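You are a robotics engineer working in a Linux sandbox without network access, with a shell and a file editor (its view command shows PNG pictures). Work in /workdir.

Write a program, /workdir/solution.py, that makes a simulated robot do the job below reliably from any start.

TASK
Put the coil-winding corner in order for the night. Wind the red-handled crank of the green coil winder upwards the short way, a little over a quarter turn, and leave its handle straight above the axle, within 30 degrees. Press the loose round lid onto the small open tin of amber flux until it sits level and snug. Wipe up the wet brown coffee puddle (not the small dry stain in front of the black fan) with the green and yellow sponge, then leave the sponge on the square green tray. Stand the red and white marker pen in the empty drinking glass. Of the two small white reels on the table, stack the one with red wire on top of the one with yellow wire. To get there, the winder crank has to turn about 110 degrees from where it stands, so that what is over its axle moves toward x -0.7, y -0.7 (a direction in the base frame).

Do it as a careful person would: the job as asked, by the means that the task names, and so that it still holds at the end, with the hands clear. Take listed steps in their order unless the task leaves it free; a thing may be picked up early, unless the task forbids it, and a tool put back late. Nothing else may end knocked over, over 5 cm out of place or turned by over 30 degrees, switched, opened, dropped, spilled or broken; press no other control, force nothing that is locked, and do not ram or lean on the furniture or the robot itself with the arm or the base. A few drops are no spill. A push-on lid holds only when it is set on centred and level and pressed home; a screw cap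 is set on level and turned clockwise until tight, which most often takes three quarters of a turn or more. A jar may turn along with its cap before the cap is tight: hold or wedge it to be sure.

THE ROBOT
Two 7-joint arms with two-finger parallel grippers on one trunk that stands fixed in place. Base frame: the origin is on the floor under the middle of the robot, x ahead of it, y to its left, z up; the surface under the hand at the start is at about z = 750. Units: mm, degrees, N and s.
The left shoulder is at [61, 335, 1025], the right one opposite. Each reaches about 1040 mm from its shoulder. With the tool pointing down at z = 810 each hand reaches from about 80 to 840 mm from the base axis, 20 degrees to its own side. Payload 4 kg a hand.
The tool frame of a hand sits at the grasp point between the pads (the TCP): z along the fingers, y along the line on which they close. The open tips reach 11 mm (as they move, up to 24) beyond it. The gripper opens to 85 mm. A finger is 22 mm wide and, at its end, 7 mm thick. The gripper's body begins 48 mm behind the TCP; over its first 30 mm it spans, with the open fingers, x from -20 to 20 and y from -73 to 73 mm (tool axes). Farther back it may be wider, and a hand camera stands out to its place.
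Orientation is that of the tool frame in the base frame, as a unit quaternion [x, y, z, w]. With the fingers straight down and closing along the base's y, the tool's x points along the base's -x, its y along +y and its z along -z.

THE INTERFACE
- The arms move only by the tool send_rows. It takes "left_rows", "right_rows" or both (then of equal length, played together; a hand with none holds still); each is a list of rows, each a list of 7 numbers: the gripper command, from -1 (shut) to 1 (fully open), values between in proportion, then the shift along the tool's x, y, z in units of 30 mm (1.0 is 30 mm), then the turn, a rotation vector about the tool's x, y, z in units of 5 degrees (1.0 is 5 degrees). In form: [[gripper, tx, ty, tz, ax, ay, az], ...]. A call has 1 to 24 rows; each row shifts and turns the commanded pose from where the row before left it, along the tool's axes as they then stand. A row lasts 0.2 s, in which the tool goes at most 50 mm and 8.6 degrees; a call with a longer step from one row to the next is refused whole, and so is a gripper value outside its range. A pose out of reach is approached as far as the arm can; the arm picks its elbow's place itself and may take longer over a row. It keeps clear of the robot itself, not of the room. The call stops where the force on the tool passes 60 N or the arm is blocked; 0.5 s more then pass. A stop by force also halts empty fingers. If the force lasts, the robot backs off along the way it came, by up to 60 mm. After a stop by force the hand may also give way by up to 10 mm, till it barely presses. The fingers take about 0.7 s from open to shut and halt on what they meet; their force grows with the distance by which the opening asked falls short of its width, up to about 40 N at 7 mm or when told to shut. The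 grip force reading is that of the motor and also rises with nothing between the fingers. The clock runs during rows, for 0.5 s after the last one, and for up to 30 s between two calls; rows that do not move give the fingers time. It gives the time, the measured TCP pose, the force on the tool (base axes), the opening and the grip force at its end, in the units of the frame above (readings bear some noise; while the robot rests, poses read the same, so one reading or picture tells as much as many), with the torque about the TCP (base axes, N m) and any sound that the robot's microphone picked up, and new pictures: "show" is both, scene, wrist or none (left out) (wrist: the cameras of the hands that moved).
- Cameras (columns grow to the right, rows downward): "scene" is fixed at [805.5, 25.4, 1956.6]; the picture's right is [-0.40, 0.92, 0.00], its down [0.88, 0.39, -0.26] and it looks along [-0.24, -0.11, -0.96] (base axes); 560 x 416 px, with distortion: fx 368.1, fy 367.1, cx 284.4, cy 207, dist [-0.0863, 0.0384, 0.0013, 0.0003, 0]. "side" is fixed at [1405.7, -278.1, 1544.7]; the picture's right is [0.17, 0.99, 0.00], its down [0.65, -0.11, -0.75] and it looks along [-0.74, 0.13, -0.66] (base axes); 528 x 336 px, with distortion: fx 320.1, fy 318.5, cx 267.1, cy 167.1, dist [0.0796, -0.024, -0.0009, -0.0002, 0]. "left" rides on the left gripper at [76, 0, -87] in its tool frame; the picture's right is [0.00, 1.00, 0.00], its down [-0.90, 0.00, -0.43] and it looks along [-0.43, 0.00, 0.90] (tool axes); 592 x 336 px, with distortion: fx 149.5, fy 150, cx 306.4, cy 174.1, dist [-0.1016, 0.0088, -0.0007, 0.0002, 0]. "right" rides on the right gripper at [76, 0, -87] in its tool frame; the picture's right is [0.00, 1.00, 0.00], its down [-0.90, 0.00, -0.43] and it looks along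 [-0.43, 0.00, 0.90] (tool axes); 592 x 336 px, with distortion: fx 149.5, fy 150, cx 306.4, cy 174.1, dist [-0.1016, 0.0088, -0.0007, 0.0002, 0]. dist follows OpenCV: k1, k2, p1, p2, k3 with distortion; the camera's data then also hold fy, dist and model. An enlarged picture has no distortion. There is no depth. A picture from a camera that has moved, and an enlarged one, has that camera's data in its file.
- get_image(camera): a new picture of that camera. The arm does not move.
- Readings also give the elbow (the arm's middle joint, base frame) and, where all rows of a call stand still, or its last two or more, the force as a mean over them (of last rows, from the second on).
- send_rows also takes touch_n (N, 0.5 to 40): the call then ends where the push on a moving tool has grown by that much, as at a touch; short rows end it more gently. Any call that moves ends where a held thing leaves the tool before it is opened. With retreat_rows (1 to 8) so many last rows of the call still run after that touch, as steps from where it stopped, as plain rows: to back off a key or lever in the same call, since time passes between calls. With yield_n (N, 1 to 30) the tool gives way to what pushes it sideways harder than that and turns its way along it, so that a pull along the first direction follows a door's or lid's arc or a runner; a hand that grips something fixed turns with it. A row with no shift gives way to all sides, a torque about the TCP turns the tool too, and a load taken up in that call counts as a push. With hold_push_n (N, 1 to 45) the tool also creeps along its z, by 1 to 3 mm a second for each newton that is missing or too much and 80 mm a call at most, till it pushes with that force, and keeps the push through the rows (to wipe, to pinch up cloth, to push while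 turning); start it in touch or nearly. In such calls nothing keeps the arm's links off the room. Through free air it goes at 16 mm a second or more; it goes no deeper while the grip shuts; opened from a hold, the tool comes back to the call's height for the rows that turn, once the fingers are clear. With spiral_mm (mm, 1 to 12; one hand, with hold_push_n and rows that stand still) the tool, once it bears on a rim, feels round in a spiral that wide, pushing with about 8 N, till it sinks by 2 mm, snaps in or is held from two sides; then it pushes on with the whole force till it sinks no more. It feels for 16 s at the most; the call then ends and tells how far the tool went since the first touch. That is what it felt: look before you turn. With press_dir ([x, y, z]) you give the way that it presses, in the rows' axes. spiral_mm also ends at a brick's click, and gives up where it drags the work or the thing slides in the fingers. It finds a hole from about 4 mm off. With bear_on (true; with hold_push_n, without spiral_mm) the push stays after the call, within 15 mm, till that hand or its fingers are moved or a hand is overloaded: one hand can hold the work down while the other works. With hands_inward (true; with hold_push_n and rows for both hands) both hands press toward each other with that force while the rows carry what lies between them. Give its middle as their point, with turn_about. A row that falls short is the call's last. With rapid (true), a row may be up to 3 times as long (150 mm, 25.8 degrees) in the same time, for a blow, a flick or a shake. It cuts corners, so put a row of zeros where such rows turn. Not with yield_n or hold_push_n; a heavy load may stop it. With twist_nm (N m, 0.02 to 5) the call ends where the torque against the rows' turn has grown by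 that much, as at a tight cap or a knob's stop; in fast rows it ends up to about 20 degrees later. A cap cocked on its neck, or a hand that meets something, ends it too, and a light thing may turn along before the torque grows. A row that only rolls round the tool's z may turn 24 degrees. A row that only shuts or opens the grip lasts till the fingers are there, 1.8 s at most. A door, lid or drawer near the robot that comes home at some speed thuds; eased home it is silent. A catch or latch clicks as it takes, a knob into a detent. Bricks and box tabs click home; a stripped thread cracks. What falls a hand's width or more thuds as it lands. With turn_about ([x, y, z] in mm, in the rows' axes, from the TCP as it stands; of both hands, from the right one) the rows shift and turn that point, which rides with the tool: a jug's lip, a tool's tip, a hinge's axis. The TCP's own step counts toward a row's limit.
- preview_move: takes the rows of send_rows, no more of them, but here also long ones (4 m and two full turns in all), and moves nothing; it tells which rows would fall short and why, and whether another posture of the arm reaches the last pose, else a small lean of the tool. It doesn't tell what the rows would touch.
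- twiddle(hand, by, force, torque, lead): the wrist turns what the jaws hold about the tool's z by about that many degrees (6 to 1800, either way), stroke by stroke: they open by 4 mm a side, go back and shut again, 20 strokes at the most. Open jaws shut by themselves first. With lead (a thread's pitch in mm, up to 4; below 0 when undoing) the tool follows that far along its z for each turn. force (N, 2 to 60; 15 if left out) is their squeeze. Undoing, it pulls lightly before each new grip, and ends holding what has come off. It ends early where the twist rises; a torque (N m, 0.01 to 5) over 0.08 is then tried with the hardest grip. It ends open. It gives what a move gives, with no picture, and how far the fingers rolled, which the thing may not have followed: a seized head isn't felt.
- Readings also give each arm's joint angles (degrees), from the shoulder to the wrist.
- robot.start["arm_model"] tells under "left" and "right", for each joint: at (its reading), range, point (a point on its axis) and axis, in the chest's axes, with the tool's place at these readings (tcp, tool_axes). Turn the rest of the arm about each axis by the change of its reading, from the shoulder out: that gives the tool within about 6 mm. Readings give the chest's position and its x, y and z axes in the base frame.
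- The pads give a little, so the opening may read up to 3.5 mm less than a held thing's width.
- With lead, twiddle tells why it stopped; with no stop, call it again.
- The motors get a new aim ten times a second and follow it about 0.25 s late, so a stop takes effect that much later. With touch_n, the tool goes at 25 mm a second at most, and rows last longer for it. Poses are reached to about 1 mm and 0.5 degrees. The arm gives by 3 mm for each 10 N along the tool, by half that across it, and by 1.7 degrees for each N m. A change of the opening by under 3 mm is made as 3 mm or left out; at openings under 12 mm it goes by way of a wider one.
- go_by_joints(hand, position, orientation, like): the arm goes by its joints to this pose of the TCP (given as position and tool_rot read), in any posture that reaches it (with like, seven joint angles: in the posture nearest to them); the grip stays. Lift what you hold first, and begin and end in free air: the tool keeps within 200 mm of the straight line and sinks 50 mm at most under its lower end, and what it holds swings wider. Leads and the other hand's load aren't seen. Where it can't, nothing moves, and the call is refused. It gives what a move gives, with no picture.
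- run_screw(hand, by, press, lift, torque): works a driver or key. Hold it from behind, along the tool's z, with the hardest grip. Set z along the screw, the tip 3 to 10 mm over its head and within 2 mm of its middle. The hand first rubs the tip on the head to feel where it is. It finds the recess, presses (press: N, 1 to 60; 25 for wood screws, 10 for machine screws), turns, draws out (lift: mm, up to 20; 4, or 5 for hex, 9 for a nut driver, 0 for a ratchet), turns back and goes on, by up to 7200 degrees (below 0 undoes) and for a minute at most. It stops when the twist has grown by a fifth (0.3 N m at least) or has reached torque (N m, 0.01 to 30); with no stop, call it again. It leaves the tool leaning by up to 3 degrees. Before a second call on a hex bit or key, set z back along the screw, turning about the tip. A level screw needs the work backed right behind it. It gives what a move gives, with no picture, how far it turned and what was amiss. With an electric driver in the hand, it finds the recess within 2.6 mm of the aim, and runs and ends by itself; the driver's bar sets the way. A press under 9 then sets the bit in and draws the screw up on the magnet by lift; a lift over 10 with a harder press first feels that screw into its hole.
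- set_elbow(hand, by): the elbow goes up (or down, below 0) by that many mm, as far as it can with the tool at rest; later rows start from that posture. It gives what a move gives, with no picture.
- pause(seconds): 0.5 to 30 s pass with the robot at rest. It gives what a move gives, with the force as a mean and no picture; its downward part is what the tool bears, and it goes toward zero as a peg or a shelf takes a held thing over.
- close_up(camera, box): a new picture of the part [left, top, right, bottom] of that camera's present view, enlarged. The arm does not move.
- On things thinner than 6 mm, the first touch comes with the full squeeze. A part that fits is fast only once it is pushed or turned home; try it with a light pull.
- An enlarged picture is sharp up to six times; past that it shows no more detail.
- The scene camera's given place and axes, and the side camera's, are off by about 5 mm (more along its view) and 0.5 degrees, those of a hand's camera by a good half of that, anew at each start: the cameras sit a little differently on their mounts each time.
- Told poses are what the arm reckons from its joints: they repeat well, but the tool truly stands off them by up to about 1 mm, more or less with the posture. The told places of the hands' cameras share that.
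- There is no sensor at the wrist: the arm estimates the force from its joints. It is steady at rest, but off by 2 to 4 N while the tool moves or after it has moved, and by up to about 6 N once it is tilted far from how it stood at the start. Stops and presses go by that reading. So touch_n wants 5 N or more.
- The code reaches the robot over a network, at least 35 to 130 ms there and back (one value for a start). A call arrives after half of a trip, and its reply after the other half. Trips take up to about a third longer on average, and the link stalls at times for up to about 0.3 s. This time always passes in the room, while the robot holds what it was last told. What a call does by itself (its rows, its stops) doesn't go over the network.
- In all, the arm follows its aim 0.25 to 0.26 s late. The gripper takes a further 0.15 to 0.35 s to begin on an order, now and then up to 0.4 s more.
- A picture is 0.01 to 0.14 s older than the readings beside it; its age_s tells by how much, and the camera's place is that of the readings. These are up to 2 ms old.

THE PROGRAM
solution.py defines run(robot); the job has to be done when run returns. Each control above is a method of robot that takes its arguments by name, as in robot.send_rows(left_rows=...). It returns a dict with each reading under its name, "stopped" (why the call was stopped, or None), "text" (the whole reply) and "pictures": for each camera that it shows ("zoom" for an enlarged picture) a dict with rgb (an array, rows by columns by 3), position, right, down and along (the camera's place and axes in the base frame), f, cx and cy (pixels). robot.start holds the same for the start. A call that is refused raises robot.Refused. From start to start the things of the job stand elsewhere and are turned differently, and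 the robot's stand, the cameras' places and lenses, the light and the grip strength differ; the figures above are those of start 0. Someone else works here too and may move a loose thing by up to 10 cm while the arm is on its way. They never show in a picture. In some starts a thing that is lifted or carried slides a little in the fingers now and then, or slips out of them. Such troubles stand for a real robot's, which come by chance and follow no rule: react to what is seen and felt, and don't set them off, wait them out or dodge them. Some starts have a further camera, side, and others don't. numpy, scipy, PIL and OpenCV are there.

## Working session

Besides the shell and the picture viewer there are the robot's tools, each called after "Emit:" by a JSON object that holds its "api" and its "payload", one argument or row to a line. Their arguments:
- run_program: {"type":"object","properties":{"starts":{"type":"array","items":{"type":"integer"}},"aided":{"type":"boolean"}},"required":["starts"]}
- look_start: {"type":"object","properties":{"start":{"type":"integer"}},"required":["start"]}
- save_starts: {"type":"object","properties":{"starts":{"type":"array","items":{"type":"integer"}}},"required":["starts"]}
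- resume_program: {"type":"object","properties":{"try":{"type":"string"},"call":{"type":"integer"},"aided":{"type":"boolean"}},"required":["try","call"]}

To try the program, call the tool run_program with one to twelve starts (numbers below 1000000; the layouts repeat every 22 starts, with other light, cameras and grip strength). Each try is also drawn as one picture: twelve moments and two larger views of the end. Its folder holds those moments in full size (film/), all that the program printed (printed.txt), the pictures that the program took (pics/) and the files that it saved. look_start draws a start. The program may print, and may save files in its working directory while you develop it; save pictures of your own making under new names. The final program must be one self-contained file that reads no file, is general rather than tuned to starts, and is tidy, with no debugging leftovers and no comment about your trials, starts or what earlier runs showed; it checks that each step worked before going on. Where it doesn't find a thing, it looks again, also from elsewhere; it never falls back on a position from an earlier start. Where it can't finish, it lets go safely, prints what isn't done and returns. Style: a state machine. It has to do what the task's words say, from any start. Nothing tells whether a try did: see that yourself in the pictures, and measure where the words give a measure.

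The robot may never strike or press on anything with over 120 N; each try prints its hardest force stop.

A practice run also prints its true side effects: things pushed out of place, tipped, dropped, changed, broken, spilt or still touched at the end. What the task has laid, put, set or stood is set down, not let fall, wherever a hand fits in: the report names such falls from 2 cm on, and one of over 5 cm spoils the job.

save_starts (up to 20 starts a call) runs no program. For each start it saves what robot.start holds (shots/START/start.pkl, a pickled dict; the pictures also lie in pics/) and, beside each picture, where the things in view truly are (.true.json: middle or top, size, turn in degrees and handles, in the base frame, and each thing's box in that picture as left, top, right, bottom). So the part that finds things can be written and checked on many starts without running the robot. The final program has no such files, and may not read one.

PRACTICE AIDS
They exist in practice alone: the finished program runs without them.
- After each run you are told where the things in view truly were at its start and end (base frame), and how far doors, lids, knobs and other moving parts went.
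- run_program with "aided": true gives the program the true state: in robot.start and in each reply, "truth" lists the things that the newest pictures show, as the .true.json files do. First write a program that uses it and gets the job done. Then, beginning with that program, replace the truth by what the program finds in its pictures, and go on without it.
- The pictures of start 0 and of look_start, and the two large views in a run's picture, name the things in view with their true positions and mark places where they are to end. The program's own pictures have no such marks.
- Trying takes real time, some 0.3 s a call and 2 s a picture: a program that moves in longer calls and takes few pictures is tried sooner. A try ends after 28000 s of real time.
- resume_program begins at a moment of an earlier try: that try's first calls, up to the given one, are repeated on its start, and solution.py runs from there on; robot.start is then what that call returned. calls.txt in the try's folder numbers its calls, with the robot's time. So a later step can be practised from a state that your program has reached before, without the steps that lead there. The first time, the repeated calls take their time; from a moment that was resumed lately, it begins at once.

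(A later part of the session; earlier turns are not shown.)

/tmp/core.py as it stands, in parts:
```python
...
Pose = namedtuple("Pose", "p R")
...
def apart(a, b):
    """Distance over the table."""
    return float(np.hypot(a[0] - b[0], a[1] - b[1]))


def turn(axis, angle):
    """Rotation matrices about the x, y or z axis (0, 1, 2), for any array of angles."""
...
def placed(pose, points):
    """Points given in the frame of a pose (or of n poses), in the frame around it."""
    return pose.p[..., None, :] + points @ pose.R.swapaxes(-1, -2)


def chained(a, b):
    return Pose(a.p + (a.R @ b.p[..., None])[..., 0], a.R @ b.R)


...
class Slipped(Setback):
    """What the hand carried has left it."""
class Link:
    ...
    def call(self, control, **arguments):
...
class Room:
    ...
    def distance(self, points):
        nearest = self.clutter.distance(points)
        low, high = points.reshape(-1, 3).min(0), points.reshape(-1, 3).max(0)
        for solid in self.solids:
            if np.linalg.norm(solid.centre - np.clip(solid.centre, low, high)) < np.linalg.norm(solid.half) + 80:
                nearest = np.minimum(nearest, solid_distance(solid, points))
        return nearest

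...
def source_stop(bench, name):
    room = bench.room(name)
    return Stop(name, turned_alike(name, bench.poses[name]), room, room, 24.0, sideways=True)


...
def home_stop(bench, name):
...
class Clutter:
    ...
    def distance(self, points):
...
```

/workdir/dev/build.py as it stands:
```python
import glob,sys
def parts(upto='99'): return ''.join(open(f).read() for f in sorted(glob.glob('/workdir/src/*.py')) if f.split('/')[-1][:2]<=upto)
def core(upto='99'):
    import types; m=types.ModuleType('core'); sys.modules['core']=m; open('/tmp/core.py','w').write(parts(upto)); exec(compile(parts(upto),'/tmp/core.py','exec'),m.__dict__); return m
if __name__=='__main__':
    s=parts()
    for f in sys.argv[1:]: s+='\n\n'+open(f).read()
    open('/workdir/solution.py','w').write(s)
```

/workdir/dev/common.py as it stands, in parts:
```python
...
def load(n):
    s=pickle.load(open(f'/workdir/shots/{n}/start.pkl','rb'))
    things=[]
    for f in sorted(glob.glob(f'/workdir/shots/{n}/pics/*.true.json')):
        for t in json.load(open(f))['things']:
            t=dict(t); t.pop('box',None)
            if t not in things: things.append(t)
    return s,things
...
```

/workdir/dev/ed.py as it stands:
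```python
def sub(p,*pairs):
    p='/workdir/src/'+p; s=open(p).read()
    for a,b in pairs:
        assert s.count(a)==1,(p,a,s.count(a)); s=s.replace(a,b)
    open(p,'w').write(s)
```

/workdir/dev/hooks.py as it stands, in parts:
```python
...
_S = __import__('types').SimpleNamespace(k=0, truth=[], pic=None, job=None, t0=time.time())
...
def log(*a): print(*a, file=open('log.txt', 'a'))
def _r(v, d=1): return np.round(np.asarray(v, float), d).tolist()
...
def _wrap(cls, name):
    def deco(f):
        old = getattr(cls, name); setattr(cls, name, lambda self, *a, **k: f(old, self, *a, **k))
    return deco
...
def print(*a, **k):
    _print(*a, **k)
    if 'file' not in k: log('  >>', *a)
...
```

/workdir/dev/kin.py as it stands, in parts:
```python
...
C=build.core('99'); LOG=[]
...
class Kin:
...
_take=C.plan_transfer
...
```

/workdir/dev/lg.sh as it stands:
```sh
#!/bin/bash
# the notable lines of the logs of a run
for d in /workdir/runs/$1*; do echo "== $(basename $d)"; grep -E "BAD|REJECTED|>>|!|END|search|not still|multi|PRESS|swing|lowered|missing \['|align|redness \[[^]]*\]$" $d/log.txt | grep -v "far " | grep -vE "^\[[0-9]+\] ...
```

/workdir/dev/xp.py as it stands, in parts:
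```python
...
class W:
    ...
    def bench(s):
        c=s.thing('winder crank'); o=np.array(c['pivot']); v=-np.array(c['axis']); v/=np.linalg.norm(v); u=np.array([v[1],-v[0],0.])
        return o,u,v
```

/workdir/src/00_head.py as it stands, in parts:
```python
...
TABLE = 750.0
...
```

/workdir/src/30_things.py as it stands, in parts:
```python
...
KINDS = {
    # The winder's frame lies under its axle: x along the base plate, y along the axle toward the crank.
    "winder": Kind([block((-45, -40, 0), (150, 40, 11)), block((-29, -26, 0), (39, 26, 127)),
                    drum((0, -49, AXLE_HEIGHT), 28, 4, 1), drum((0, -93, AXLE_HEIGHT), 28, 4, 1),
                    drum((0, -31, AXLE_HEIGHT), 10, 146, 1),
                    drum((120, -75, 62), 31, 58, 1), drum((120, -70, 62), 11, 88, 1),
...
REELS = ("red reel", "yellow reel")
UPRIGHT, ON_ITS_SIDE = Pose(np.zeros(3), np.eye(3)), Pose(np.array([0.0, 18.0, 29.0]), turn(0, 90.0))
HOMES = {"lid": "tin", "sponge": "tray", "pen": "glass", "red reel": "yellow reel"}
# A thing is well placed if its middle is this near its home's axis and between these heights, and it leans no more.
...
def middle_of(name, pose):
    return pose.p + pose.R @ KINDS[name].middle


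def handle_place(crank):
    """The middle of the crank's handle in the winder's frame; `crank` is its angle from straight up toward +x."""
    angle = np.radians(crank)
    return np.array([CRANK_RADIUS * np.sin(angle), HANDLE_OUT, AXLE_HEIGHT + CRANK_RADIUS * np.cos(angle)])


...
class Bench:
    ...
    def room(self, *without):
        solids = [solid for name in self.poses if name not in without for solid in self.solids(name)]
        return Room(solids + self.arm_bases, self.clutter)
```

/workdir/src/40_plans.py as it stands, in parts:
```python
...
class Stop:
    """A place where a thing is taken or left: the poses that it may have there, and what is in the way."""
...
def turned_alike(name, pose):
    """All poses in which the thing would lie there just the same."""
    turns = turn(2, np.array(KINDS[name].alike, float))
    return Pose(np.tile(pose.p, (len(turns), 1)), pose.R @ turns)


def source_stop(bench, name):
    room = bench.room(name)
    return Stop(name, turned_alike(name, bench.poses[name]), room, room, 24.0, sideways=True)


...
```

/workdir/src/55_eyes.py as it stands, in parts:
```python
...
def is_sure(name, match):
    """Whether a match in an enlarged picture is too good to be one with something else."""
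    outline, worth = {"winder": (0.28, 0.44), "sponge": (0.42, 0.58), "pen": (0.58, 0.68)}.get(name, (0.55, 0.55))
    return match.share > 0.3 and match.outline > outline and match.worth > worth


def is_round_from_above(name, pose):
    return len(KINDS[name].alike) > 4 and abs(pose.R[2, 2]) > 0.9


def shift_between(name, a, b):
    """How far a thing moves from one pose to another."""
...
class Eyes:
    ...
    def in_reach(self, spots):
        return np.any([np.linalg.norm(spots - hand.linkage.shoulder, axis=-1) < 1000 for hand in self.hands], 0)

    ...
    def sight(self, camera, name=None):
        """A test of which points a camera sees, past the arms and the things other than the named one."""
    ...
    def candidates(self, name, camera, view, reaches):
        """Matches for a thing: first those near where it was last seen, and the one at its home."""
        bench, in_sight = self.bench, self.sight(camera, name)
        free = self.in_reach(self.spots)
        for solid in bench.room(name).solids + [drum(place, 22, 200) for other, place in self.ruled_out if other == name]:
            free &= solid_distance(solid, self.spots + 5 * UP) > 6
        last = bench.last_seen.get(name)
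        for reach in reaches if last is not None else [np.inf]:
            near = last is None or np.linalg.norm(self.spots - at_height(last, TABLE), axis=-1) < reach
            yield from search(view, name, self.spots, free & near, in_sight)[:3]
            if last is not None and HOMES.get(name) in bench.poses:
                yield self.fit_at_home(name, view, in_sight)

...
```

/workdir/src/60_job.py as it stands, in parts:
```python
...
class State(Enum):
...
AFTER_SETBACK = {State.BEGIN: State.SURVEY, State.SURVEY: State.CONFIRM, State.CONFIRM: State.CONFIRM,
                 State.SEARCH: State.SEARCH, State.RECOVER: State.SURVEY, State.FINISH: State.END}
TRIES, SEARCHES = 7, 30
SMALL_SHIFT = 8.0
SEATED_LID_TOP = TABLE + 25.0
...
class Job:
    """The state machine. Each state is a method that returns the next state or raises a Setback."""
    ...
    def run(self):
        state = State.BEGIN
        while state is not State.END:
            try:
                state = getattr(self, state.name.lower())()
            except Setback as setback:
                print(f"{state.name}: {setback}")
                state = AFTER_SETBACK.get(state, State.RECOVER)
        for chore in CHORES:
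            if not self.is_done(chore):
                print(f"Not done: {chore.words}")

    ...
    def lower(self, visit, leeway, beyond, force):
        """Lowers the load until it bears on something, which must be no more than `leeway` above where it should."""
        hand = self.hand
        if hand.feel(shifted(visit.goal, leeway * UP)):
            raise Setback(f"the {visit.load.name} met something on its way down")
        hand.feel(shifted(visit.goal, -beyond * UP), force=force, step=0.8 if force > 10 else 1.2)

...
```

```bash
cd /workdir/dev; python3 - <<'EOF'
from ed import sub
sub('55_eyes.py',
('''    outline, worth = {"winder": (0.28, 0.44), "sponge": (0.42, 0.58), "pen": (0.58, 0.68)}.get(name, (0.55, 0.55))
''','''    outline, worth = {"winder": (0.28, 0.46), "tray": (0.5, 0.65), "sponge": (0.42, 0.58), "pen": (0.6, 0.7)}.get(name, (0.6, 0.56))
'''),
('''        bench, in_sight = self.bench, self.sight(camera, name)
        free = self.in_reach(self.spots)
''','''        bench, in_sight = self.bench, self.sight(camera, name)
        if name == "sponge" and "tray" not in bench.poses:
            return  # The tray would pass for the sponge.
        free = self.in_reach(self.spots)
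'''))
EOF
cat ../src/25_hand.py; tail -22 ../runs/016_start100/calls.txt | cut -c1-200 | head -12; grep -n "send_rows" ../runs/016_start100/calls.txt | tail -12 | cut -c1-200
```

```text
class Setback(Exception):
    """A step did not work out."""


class Slipped(Setback):
    """What the hand carried has left it."""


class Link:
    """The robot, the last readings that it sent, and the sounds that it has heard."""

    def __init__(self, robot):
        self.robot = robot
        self.readings = robot.start
        self.heard = ""

    def call(self, control, **arguments):
        try:
            reply = getattr(self.robot, control)(**arguments)
        except self.robot.Refused as refusal:
            raise Setback(f"{control} was refused: {refusal}") from refusal
        if "left_position" in reply:
            self.readings = reply
        self.heard += reply["text"].partition("heard:")[2].partition("\n")[0]
        return reply


def fingertip(opening):
    """How far the fingertips reach beyond the TCP: they swing forward as they close."""
    return 10.4 + 57.15 * (np.sqrt(1 - (0.648 - (85 - opening) / 114.3) ** 2) - 0.7616)


PAD_BALLS = 18
SWING_HEIGHT = 1100.0


def hand_balls(opening):
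    """The hand and wrist as balls (x, y, z, radius) in the tool frame; the pads come first."""
    tip, half = fingertip(opening), opening / 2
    knuckle = np.array([48 + opening / 13, -64 - opening / 3.5])
    joint = np.array([half + 18, tip - 48])
    pad = [(x, half + 3.5, tip - 4, 4) for x in (-7, 0, 7)]
    pad += [(x, half + 6.5, tip - back, 7) for x in (-4.5, 4.5) for back in (13, 23, 33)]
    link = [(0, *(joint + k * (knuckle - joint)), 14) for k in (0, 0.33, 0.66, 1)]
    link += [(x, half + 2, tip - 45, 8) for x in (-12, 12)]
    link += [(0, 22, -68, 21), (0, 12, -92, 30), (58, 24, -155, 25)]
    mirror = np.array([1, -1, 1, 1])
    body = [(0, 0, -68, 21), (-40, 0, -94, 20), (-40, 0, -112, 20), (81, 0, -98, 23), (55, 0, -114, 14)]
    body += [(0, 0, z, 40) for z in range(-120, -290, -27)] + [(0, 0, -310, 52)]
    return np.vstack([pad, pad * mirror, link, link * mirror, body])


@dataclass
class Load:
    """What a hand carries, and the pose that it has in the tool frame."""
    name: str
    pose: Pose


class Hand:
    """One arm with its gripper."""

    def __init__(self, link, side):
        start = link.robot.start
        self.link, self.side = link, side
        self.linkage = Linkage(start["arm_model"][side], start["chest position"])
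        self.opening = self.width
        self.load = None
        self.dead_ends = []

    def reading(self, name):
        return np.array(self.link.readings[f"{self.side}_{name}"], float)

    @property
    def pose(self):
        return Pose(self.reading("position"), Rotation.from_quat(self.reading("tool_rot")).as_matrix())

    @property
    def joints(self):
        return self.reading("joint angles")

    @property
    def width(self):
        return float(self.reading("grip_width"))

    def solids(self):
        """The rough shape of arm and hand as they stand."""
        pose, elbow = self.pose, self.reading("elbow")
        wrist = drawn_back(pose, self.linkage.hand).p
        return [rod(self.linkage.shoulder, elbow, 70), rod(elbow, wrist, 65), rod(wrist, drawn_back(pose, 90).p, 52),
                solid_at(pose, block((-25, -72, -110), (25, 72, 15))), solid_at(pose, block((0, -45, -180), (100, 45, -80)))]

    def is_at(self, pose, within):
        return np.linalg.norm(self.pose.p - pose.p) < within and angle_between(self.pose.R, pose.R) < 0.6 * within

    def rows(self, poses):
        grip = float(np.clip(self.opening / 42.5 - 1, -1, 1))
        here, rows = self.pose, []
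        for pose in poses:
            shift = here.R.T @ (pose.p - here.p) / 30
            twist = Rotation.from_matrix(here.R.T @ pose.R).as_rotvec(degrees=True) / 5
            rows.append([grip, *shift.tolist(), *twist.tolist()])
            here = pose
        return rows

    def path(self, goals, step):
        return through([self.pose, *goals], step, 7.0)

    def play(self, poses, **options):
        """Goes through closely spaced poses. Returns whether the move was stopped on its way."""
        rows = self.rows(poses)
        for first in range(0, len(rows), 24):
            reply = self.link.call("send_rows", **{f"{self.side}_rows": rows[first:first + 24]}, **options)
            self.check_load()
            if reply["stopped"]:
                return True
        return False

    def check_load(self):
        if self.load and not KINDS[self.load.name].held_at(self.width, self.reading("finger_force")):
            name, self.load = self.load.name, None
            raise Slipped(f"the {name} slipped out of the fingers")

    def move(self, *goals, step=25.0, within=2.5):
        """Goes through free air, and makes up for what it falls short by."""
        for _ in range(3):
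            if len(goals) == 1 and self.is_at(goals[0], within):
                return
            if self.play(self.path(goals, step)):
                raise Setback(f"the {self.side} hand met something")
            goals = goals[-1:]
        if not self.is_at(goals[0], 8.0):
            raise Setback(f"the {self.side} hand fell short")

    def feel(self, *goals, force=7.0, step=4.0):
        """Goes slowly until it arrives or touches something. Returns whether it touched."""
        return self.play(self.path(goals, step), touch_n=force)

    def set_opening(self, opening):
        self.opening = opening
        for _ in range(2):
            if not self.play([self.pose]):
                break

    def reaches(self, poses):
        """Whether the robot says that the arm can follow these closely spaced poses."""
        if not poses:
            return True
        keep = np.unique(np.linspace(0, len(poses) - 1, 24).round().astype(int))
        rows = self.rows([poses[i] for i in keep])
        return "fall short" not in self.link.call("preview_move", **{f"{self.side}_rows": rows})["text"]

    def follows(self, poses):
        """Whether the arm can follow these poses from its present posture, well inside its joints' ranges."""
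        q, strain = self.linkage.postures(*stacked([self.pose] + poses))
        unlike = np.abs(q[0] - self.joints)[:, 3:].max(-1)
        alive = unlike < unlike.min() + 15
        for before, after, easy in zip(q, q[1:], strain[1:] < 6):
            alive = (np.abs(before[alive][:, None] - after).max(-1) < 50).any(0) & easy
        return bool(alive.any())

    def raised(self, pose, height):
        """This pose brought up to a height, and drawn toward the shoulder as far as the arm needs for that."""
        p = at_height(pose.p, max(pose.p[2], height))
        x, y, z = p - self.linkage.hand * pose.R[:, 2] - self.linkage.shoulder
        out, longest = np.hypot(x, y), self.linkage.upper + self.linkage.fore - 15
        if p[2] > pose.p[2]:
            p -= np.array([x, y, 0]) / out * max(0, out - np.sqrt(max(longest ** 2 - z ** 2, 0)))
        return Pose(p, pose.R)

    def travel(self, way, posture, room):
        """Goes to the first pose of `way`, arriving in a posture that can go on along it."""
        route = self.route(way, posture, room)
        if route is None:
            self.rise(room)
            route = self.route(way, posture, room)
        if route is None:
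            self.change_posture(way[0], posture)
            route = self.route(way, posture, room)
        if route is None or self.play(route):
            self.dead_ends.append(posture)
            raise Setback(f"there is no clear way for the {self.side} hand")
        self.move(way[0])

    def route(self, way, posture, room):
        """A route to the first pose of `way` that is clear and within reach, or None.

        It stays as low as it can, so that a thing that slips does not fall far.
        """
        here, goal, step = self.pose, way[0], 28.0 if self.load else 42.0
        if self.joints[1] < 0:
            return None
        onward = through(way, step, 7.5)
        for height in (0, 900, 1000):
            up, over = self.raised(here, height), self.raised(goal, height)
            for crossing in self.crossings(up, over, posture):
                corners = [here, *self.lifted_clear([up] + through([up, *crossing, over], step / 1.5, 7.0), room), goal]
                poses = through(corners, step, 7.5)
                if self.is_clear(corners, room) and self.follows(poses + onward) and self.reaches(poses + onward):
                    return poses
        return None

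    def lifted_clear(self, poses, room):
        """These poses, each raised as little as takes it well over all that is in the way."""
        p, R = stacked(poses)
        lifts = np.arange(0.0, 330.0, 15.0)
        gaps = room.travel_gap(Pose(p + lifts[:, None, None] * UP, R), self.width, self.load)
        wanted = np.minimum(self.gap_by_ends(p, gaps[:, [0, -1]].min(0)), 20 if self.load else 32)
        needed = np.where(gaps < wanted - 1, lifts[:, None] + 15, 0).max(0)
        steps = np.abs(np.arange(len(p)) - np.arange(len(p))[:, None])
        heights = (np.where(needed > 0, p[:, 2] + needed, 0) - 18 * np.maximum(steps - 1, 0)).max(1)
        return [self.raised(pose, height) for pose, height in zip(poses, heights)]

    @staticmethod
    def gap_by_ends(places, end_gaps):
        """The gap that a route can be asked to keep, which may narrow toward its ends to theirs."""
        return (end_gaps + 0.15 * np.linalg.norm(places[:, None, :2] - places[[0, -1], :2], axis=-1)).min(1)

    def crossings(self, start, goal, posture):
        """Poses to pass between two others: none, those of a spin the long way round, or those of an even
        change of all joints."""
        yield []
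        spin = wrap(lean_and_spin(goal.R)[1] - lean_and_spin(start.R)[1])
        yield between(start, goal, 1000.0, 60.0, -np.copysign(360.0, spin))[:-1]
        first, last = self.linkage.posture_like(start, self.joints), self.linkage.posture_like(goal, posture)
        if first is not None and last is not None:
            count = int(np.abs(last - first).max() / 6) + 2
            yield [self.linkage.tool_pose(joints) for joints in np.linspace(first, last, count)[1:-1]]

    def is_clear(self, corners, room):
        poses = stacked(corners[:1] + through(corners, 12.0, 4.0))
        gaps = room.travel_gap(poses, self.width, self.load)
        least = self.gap_by_ends(poses.p, gaps[[0, -1]].clip(None, 14))
        return bool((gaps > np.minimum(least, np.minimum(least / 2, 12)) - 2).all())

    def rise(self, room):
        """Goes high over the table, first a little aside if need be; where no way seems clear, it feels its way up."""
        here = self.pose
        for aside in [here, drawn_back(here, 70)] + [shifted(here, 70 * level(angle)) for angle in range(0, 360, 45)]:
            corners = [here, aside, self.raised(aside, SWING_HEIGHT)]
            if self.is_clear(corners, room) and (aside is here or self.reaches(through(corners[:2], 30.0, 7.5))):
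                self.play(through(corners, 30.0, 7.5))
                break
        else:
            self.feel(self.raised(here, SWING_HEIGHT))
        if self.pose.p[2] < SWING_HEIGHT - 60:
            raise Setback(f"the {self.side} hand cannot rise")

    def change_posture(self, goal, posture):
        """Goes by the joints, high over the table, to a place above `goal` and a posture like this one."""
        lean, spin = lean_and_spin(goal.R)
        for share in (1.0, 0.7, 0.4, 0.0):
            R = Rotation.from_rotvec(share * lean).as_matrix() @ attitude(spin)
            over = self.raised(Pose(goal.p, R), SWING_HEIGHT)
            like = self.linkage.posture_like(over, posture)
            if like is not None and np.abs(like - posture).max() < 120:
                self.link.call("go_by_joints", hand=self.side, position=over.p.tolist(), like=like.tolist(),
                               orientation=Rotation.from_matrix(over.R).as_quat().tolist())
                self.check_load()
                return

    def effort(self, postures, start=None):
        """The cost of changing to these postures. Bending the wrist over counts extra, as does one that has failed."""
        start = self.joints if start is None else start
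        failures = sum(np.abs(postures - failed).max(-1) < 20 for failed in self.dead_ends)
        return np.abs(postures - start).max(-1) / 200 + 1.5 * (postures[..., 5] * start[5] < 0) + 5 * failures

    def easiest(self, poses):
        """For each of n poses, the posture for it and the cost of getting there."""
        q, strain = self.linkage.best_postures([poses])
        return q, strain + self.effort(q)
257 368.6 s send_rows
258 369.4 s send_rows
259 369.5 s preview_move
260 373.7 s send_rows
261 373.9 s close_up
262 374.0 s close_up
263 374.1 s close_up
264 374.3 s close_up
265 374.4 s close_up
266 374.5 s close_up
267 374.6 s close_up
268 374.8 s close_up
243:243 348.4 s send_rows
246:246 351.0 s send_rows
249:249 353.0 s send_rows
250:250 355.6 s send_rows
251:251 356.8 s send_rows
252:252 359.0 s send_rows
254:254 364.9 s send_rows
255:255 366.9 s send_rows
256:256 367.7 s send_rows
257:257 368.6 s send_rows
258:258 369.4 s send_rows
260:260 373.7 s send_rows
```

```bash
cd /workdir/dev; cat ../src/00_head.py; python3 - <<'EOF'
from ed import sub
sub('60_job.py',
('''        state = State.BEGIN
        while state is not State.END:
            try:
                state = getattr(self, state.name.lower())()
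            except Setback as setback:
                print(f"{state.name}: {setback}")
                state = AFTER_SETBACK.get(state, State.RECOVER)
''','''        state, setbacks = State.BEGIN, 0
        while state is not State.END:
            try:
                state = getattr(self, state.name.lower())()
            except (Setback, *RECKONING_ERRORS) as setback:
                print(f"{state.name}: {setback}")
                setbacks += 1
                state = State.FINISH if setbacks == SETBACKS and state is not State.FINISH else AFTER_SETBACK.get(state, State.RECOVER)
'''),
('''TRIES, SEARCHES = 7, 30
''','''# A picture that shows nothing of use can make the reckoning itself fail; that is a setback like any other.
RECKONING_ERRORS = (ArithmeticError, AttributeError, LookupError, TypeError, ValueError, cv2.error)
TRIES, SEARCHES, SETBACKS = 7, 30, 50
'''),
)
sub('30_things.py',
('''HOMES = {"lid"''','''UPSIDE_DOWN = Pose(np.array([0.0, 0.0, 36.0]), turn(0, 180.0))
HOMES = {"lid"'''))
sub('40_plans.py',
('''    room = bench.room(name)
    return Stop(name, turned_alike(name, bench.poses[name]), room, room, 24.0, sideways=True)
''','''    room, pose = bench.room(name), bench.poses[name]
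    poses = turned_alike(name, pose)
    if name in REELS:
        # Either flange of a reel may be its top.
        poses = Pose(*map(np.concatenate, zip(poses, turned_alike(name, chained(pose, UPSIDE_DOWN)))))
    return Stop(name, poses, room, room, 24.0, sideways=True)
'''))
EOF
cat > drops.py <<'EOF'
# ---- stress test: lets each thing fall once at a random moment of its carry (development only)
_D = __import__('types').SimpleNamespace(done=set(), rng=None)
@_wrap(Hand, 'play')
def _(old, self, poses, **options):
    if _D.rng is None: _D.rng = np.random.default_rng(int(abs(self.link.robot.start['pictures']['scene']['position'][0]) * 10))
    if self.load and self.load.name not in _D.done and not options and len(poses) > 1 and _D.rng.random() < min(0.12 + len(poses) / 35, 0.7) * (0.5 if self.load.name == 'sponge' else 1):
        k = _D.rng.integers(1, len(poses) + 1); _D.done.add(self.load.name); old(self, poses[:k])
        pose = chained(self.pose, self.load.pose); low = placed(pose, KINDS[self.load.name].points)[:, 2].min() - TABLE
        home = _S.job.bench.poses[HOMES[self.load.name]]
        log(f'  DROP {self.load.name} from {low:.0f} at {_r(middle_of(self.load.name, pose), 0)} home {apart(middle_of(self.load.name, pose), home.p):.0f}')
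        grip = float(np.clip((self.width + 22) / 42.5 - 1, -1, 1))
        self.link.call('send_rows', **{f'{self.side}_rows': [[grip, 0, 0, 0, 0, 0, 0]] * 3})
        if self.load.name == 'pen' : self.link.call('send_rows', **{f'{self.side}_rows': [[grip, 0, 0, -0.5, 0, 0, 0]] * 2})
        self.opening = min(self.width + 10, 85.0); name, self.load = self.load.name, None
        raise Slipped(f'the {name} was dropped for the test')
    return old(self, poses, **options)
EOF
cat kin.py | head -70; cat kall.sh
```

```text
"""Puts the coil-winding corner in order: crank up, lid on, puddle wiped, pen in the glass, reels stacked."""
from collections import namedtuple
from dataclasses import dataclass, replace
from enum import Enum, auto
from functools import cached_property
from itertools import combinations, product

import cv2
import numpy as np
from scipy import ndimage, optimize, spatial
from scipy.spatial.transform import Rotation

# Lengths are in mm, angles in degrees, forces in N; places are in the base frame.
TABLE = 750.0
UP = np.array([0.0, 0.0, 1.0])
"""kinematic stand-in for the robot, to test plans and routes offline"""
from truth import *
import sys, time, io
C=build.core('99'); LOG=[]
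C.log=lambda *a:None
class Refused(Exception): pass
class Kin:
    Refused=Refused
    def __init__(s,n):
        s.start=load(n)[0]; s.t=0; s.st={k:v for k,v in s.start.items() if k not in('pictures','arm_model')}
        s.K={h:C.Linkage(s.start['arm_model'][h],s.start['chest position']) for h in('left','right')}
        for k in s.K.values(): k.SWIVELS=np.arange(-90.,91,3)
        s.swings=0; s.mingap={}
    def pose(s,h): return C.Pose(np.array(s.st[h+'_position']),C.Rotation.from_quat(s.st[h+'_tool_rot']).as_matrix())
    def ik(s,h,P,q):
        (Q,),(st,)=s.K[h].postures(*C.stacked([P])); k=s.K[h]
        ok=((Q>k.low)&(Q<k.high)).all(1)
        d=np.abs(Q-q)[:,3:].max(1); c=np.where(ok,np.linalg.norm((Q-q)[:,3:],axis=1)+3*np.minimum(st,12),np.inf); i=c.argmin()
        return Q[i] if ok[i] and d[i]<45 else None
    def sim(s,h,rows):
        P=s.pose(h); q=np.array(s.st[h+'_joint angles']); out=[]
        for r in rows:
            N=C.Pose(P.p+P.R@np.array(r[1:4])*30,P.R@C.Rotation.from_rotvec(np.array(r[4:])*5,degrees=True).as_matrix())
            for M in C.between(P,N,25,4) or [N]:
                q2=s.ik(h,M,q)
                if q2 is None: return out,False
                q=q2
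            P=N; out.append((P,q))
        return out,True
    def put(s,h,P,q):
        s.st[h+'_position']=P.p.tolist(); s.st[h+'_tool_rot']=C.Rotation.from_matrix(P.R).as_quat().tolist(); s.st[h+'_joint angles']=q.tolist()
    def reply(s): s.st['t']=s.t; return dict(s.st,text='',stopped=None)
    def preview_move(s,**k):
        (key,rows),=k.items(); return dict(text='ok' if s.sim(key[:-5],rows)[1] else 'fall short')
    def send_rows(s,touch_n=None,**k):
        (key,rows),=k.items(); h=key[:-5]
        for r in rows: assert np.linalg.norm(r[1:4])*30<=50 and np.linalg.norm(r[4:])*5<=8.6,r
        out,ok=s.sim(h,rows); s.t+=0.2*len(rows)+0.5
        if not ok: LOG.append('short')
        if out: s.put(h,*out[-1])
        L=s.job.hand.load
        if L and out: s.mingap[L.name[:3]]=max(s.mingap.get(L.name[:3],0),*[round(C.chained(P,L.pose).p[2]-750) for P,_ in out])
        w=(rows[-1][0]+1)*42.5; hand=s.job.hand; W=0
        if w in(44,0,12) or abs(w-44)<.01 or abs(w-12)<.01:
            W=18 if w<13 else 46 if (hand.load and hand.load.name=='sponge') or ('sponge' in s.job.bench.poses and C.apart(s.pose(h).p,s.job.bench.poses['sponge'].p)<30) else 58
        s.st[h+'_grip_width']=max(w,W); s.st[h+'_finger_force']=20 if W else 0
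        return s.reply()
    def go_by_joints(s,hand,position,orientation,like):
        s.swings+=1; LOG.append('SWING'+('+load' if s.job.hand.load else '')); s.t+=6
        s.put(hand,C.Pose(np.array(position),C.Rotation.from_quat(orientation).as_matrix()),np.array(like)); return s.reply()
class Eyes:
    def __init__(s,link,hands,bench):
        s.bench=bench; P=layout(C,N); bench.crank=P.pop('crank'); bench.poses.update(P); w=P['winder']; bench.clutter=BoxClutter(C,w); s.link=link
        c=w.p+w.R@[-260,-156,0]; bench.wet=np.array([c+r*C.level(a) for r in(12,25,38) for a in range(0,360,30)]); s.wiped=0; s.spill_zone=1; s.cameras={h:h for h in hands}
    def get_bearings(s): pass
    doubtful=[]; ruled_out=[]
    def survey(s): pass
    def missing(s): return []
    def has_found_all(s): return True
    def let_be(s,*a): pass
    def tell_reels_apart(s): return True
    def relocate(s,name,hand):
        if name=='lid' and s.bench.is_over_home('lid'): s.link.heard='snap'; s.bench.poses['lid']=among0(C.home_poses(s.bench,'lid'))
        elif name in C.HOMES and s.bench.is_over_home(name): s.bench.poses[name]=among0(C.home_poses(s.bench,name))
        return 0
    def look_in_hand(s,hand): pass
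    def note_wet_places(s,cam): s.wiped+=1; s.bench.wet=s.bench.wet if s.wiped==1 else s.bench.wet[:0]
among0=lambda P:C.among(P,0)
C.Eyes=Eyes
_take=C.plan_transfer
(timeout 570 python3 kin.py 0 1 2 3 4 5 6 7 8 9 10 > /tmp/a.txt 2>&1 & timeout 570 python3 kin.py 11 12 13 14 15 16 17 18 19 20 21 > /tmp/b.txt 2>&1; wait); cat /tmp/a.txt /tmp/b.txt | sed 's/p-0 r0 //g; s/p0 r0 //g'
```

```bash
cd /workdir/dev; sed -n 70,120p kin.py; cat > t23.py <<'EOF'
"""lying reel: is there a plan?"""
import sys; sys.argv=sys.argv[:1]
from kin import *
import kin
rng=np.random.default_rng(1); out=[]
for N in range(22):
    kin.N=N; r=Kin(N); j=C.Job(r); r.job=j; b=j.bench; red,yel=b.poses['red reel'],b.poses['yellow reel']; del b.poses['red reel']; res=''
    for k in range(3):
        for _ in range(200):
            p=red.p+rng.uniform(0,1)*(yel.p-red.p)+np.array([*rng.normal(0,30,2),0])
            if b.room().distance(np.array([p+[0,0,z] for z in(20,58)])).min()>42: break
        b.poses['red reel']=C.chained(C.Pose(p,C.turn(2,rng.uniform(0,360))),C.ON_ITS_SIDE)
        v=_take(j.hands,C.source_stop(b,'red reel'),C.home_stop(b,'red reel')) if 0 else kin._take(j.hands,C.source_stop(b,'red reel'),C.home_stop(b,'red reel'))
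        res+='+' if v else '-'; del b.poses['red reel']
    out.append(f'{N}{res}')
print(*out)
EOF
time python3 t23.py
```

```text
_take=C.plan_transfer
def pt(hands,S,H,*a):
    v=_take(hands,S,H,*a)
    if v:
        R=v.goal.R; LOG.append(f"{S.name[:3]}:{v.hand.side[0]} p{-np.degrees(np.arcsin(R[2,0])):.0f} r{np.degrees(np.arcsin(R[2,1])):.0f} c{v.cost:.0f} g{S.hand_room.hand_gap(v.goal,S.opening):.0f}"+(' F' if v.posture[5]<0 else ''))
    return v
C.plan_transfer=pt
_rise=C.Hand.rise
C.Hand.rise=lambda s,r:(LOG.append('RISE'+('+load' if s.load else '')),_rise(s,r))
C.print=lambda *a:LOG.append('<'+' '.join(map(str,a))+'>') if not LOG or LOG.count('<'+' '.join(map(str,a))+'>')<1 else None
if __name__=='__main__':
  for N in (map(int,sys.argv[1:]) if len(sys.argv)>1 else range(22)):
    LOG.clear(); r=Kin(N); t=time.time(); r.job=C.Job(r); r.job.run()
    print(N,f't{r.t:.0f} cpu{time.time()-t:.0f}',' | '.join(LOG),list(r.mingap.values()),flush=True)
Still running in the background as job /tmp/bash_jobs.1000/f96023a8f1da (pid 6627).
```

```bash
tail -1 /tmp/bash_jobs.1000/f96023a8f1da/stdout; cat /tmp/bash_jobs.1000/f96023a8f1da/stderr
```

```text
0+++ 1+++ 2+++ 3+++ 4+++ 5+++ 6+++ 7+++ 8+++ 9+++ 10+++ 11+++ 12+++ 13+++ 14+-+ 15+++ 16+-- 17+++ 18+++ 19+++ 20+++ 21++-

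real	16m58.705s
user	16m54.788s
sys	0m0.341s
```

```bash
cd /workdir/dev; python3 - <<'EOF'
from ed import sub
sub('40_plans.py',('''    if name in REELS:
        # Either flange of a reel may be its top.
''','''    if name in REELS and not is_round_from_above(name, pose):
        # Either flange of a lying reel may become its top.
'''))
s='''def is_round_from_above(name, pose):
    return len(KINDS[name].alike) > 4 and abs(pose.R[2, 2]) > 0.9


'''
sub('55_eyes.py',(s,''))
sub('30_things.py',('def handle_place(crank):',s+'def handle_place(crank):'))
sub('../dev/lg.sh',('BAD|REJ','DROP|BAD|REJ'))
EOF
python3 build.py hooks.py drops.py
```

```text
(no output)
```

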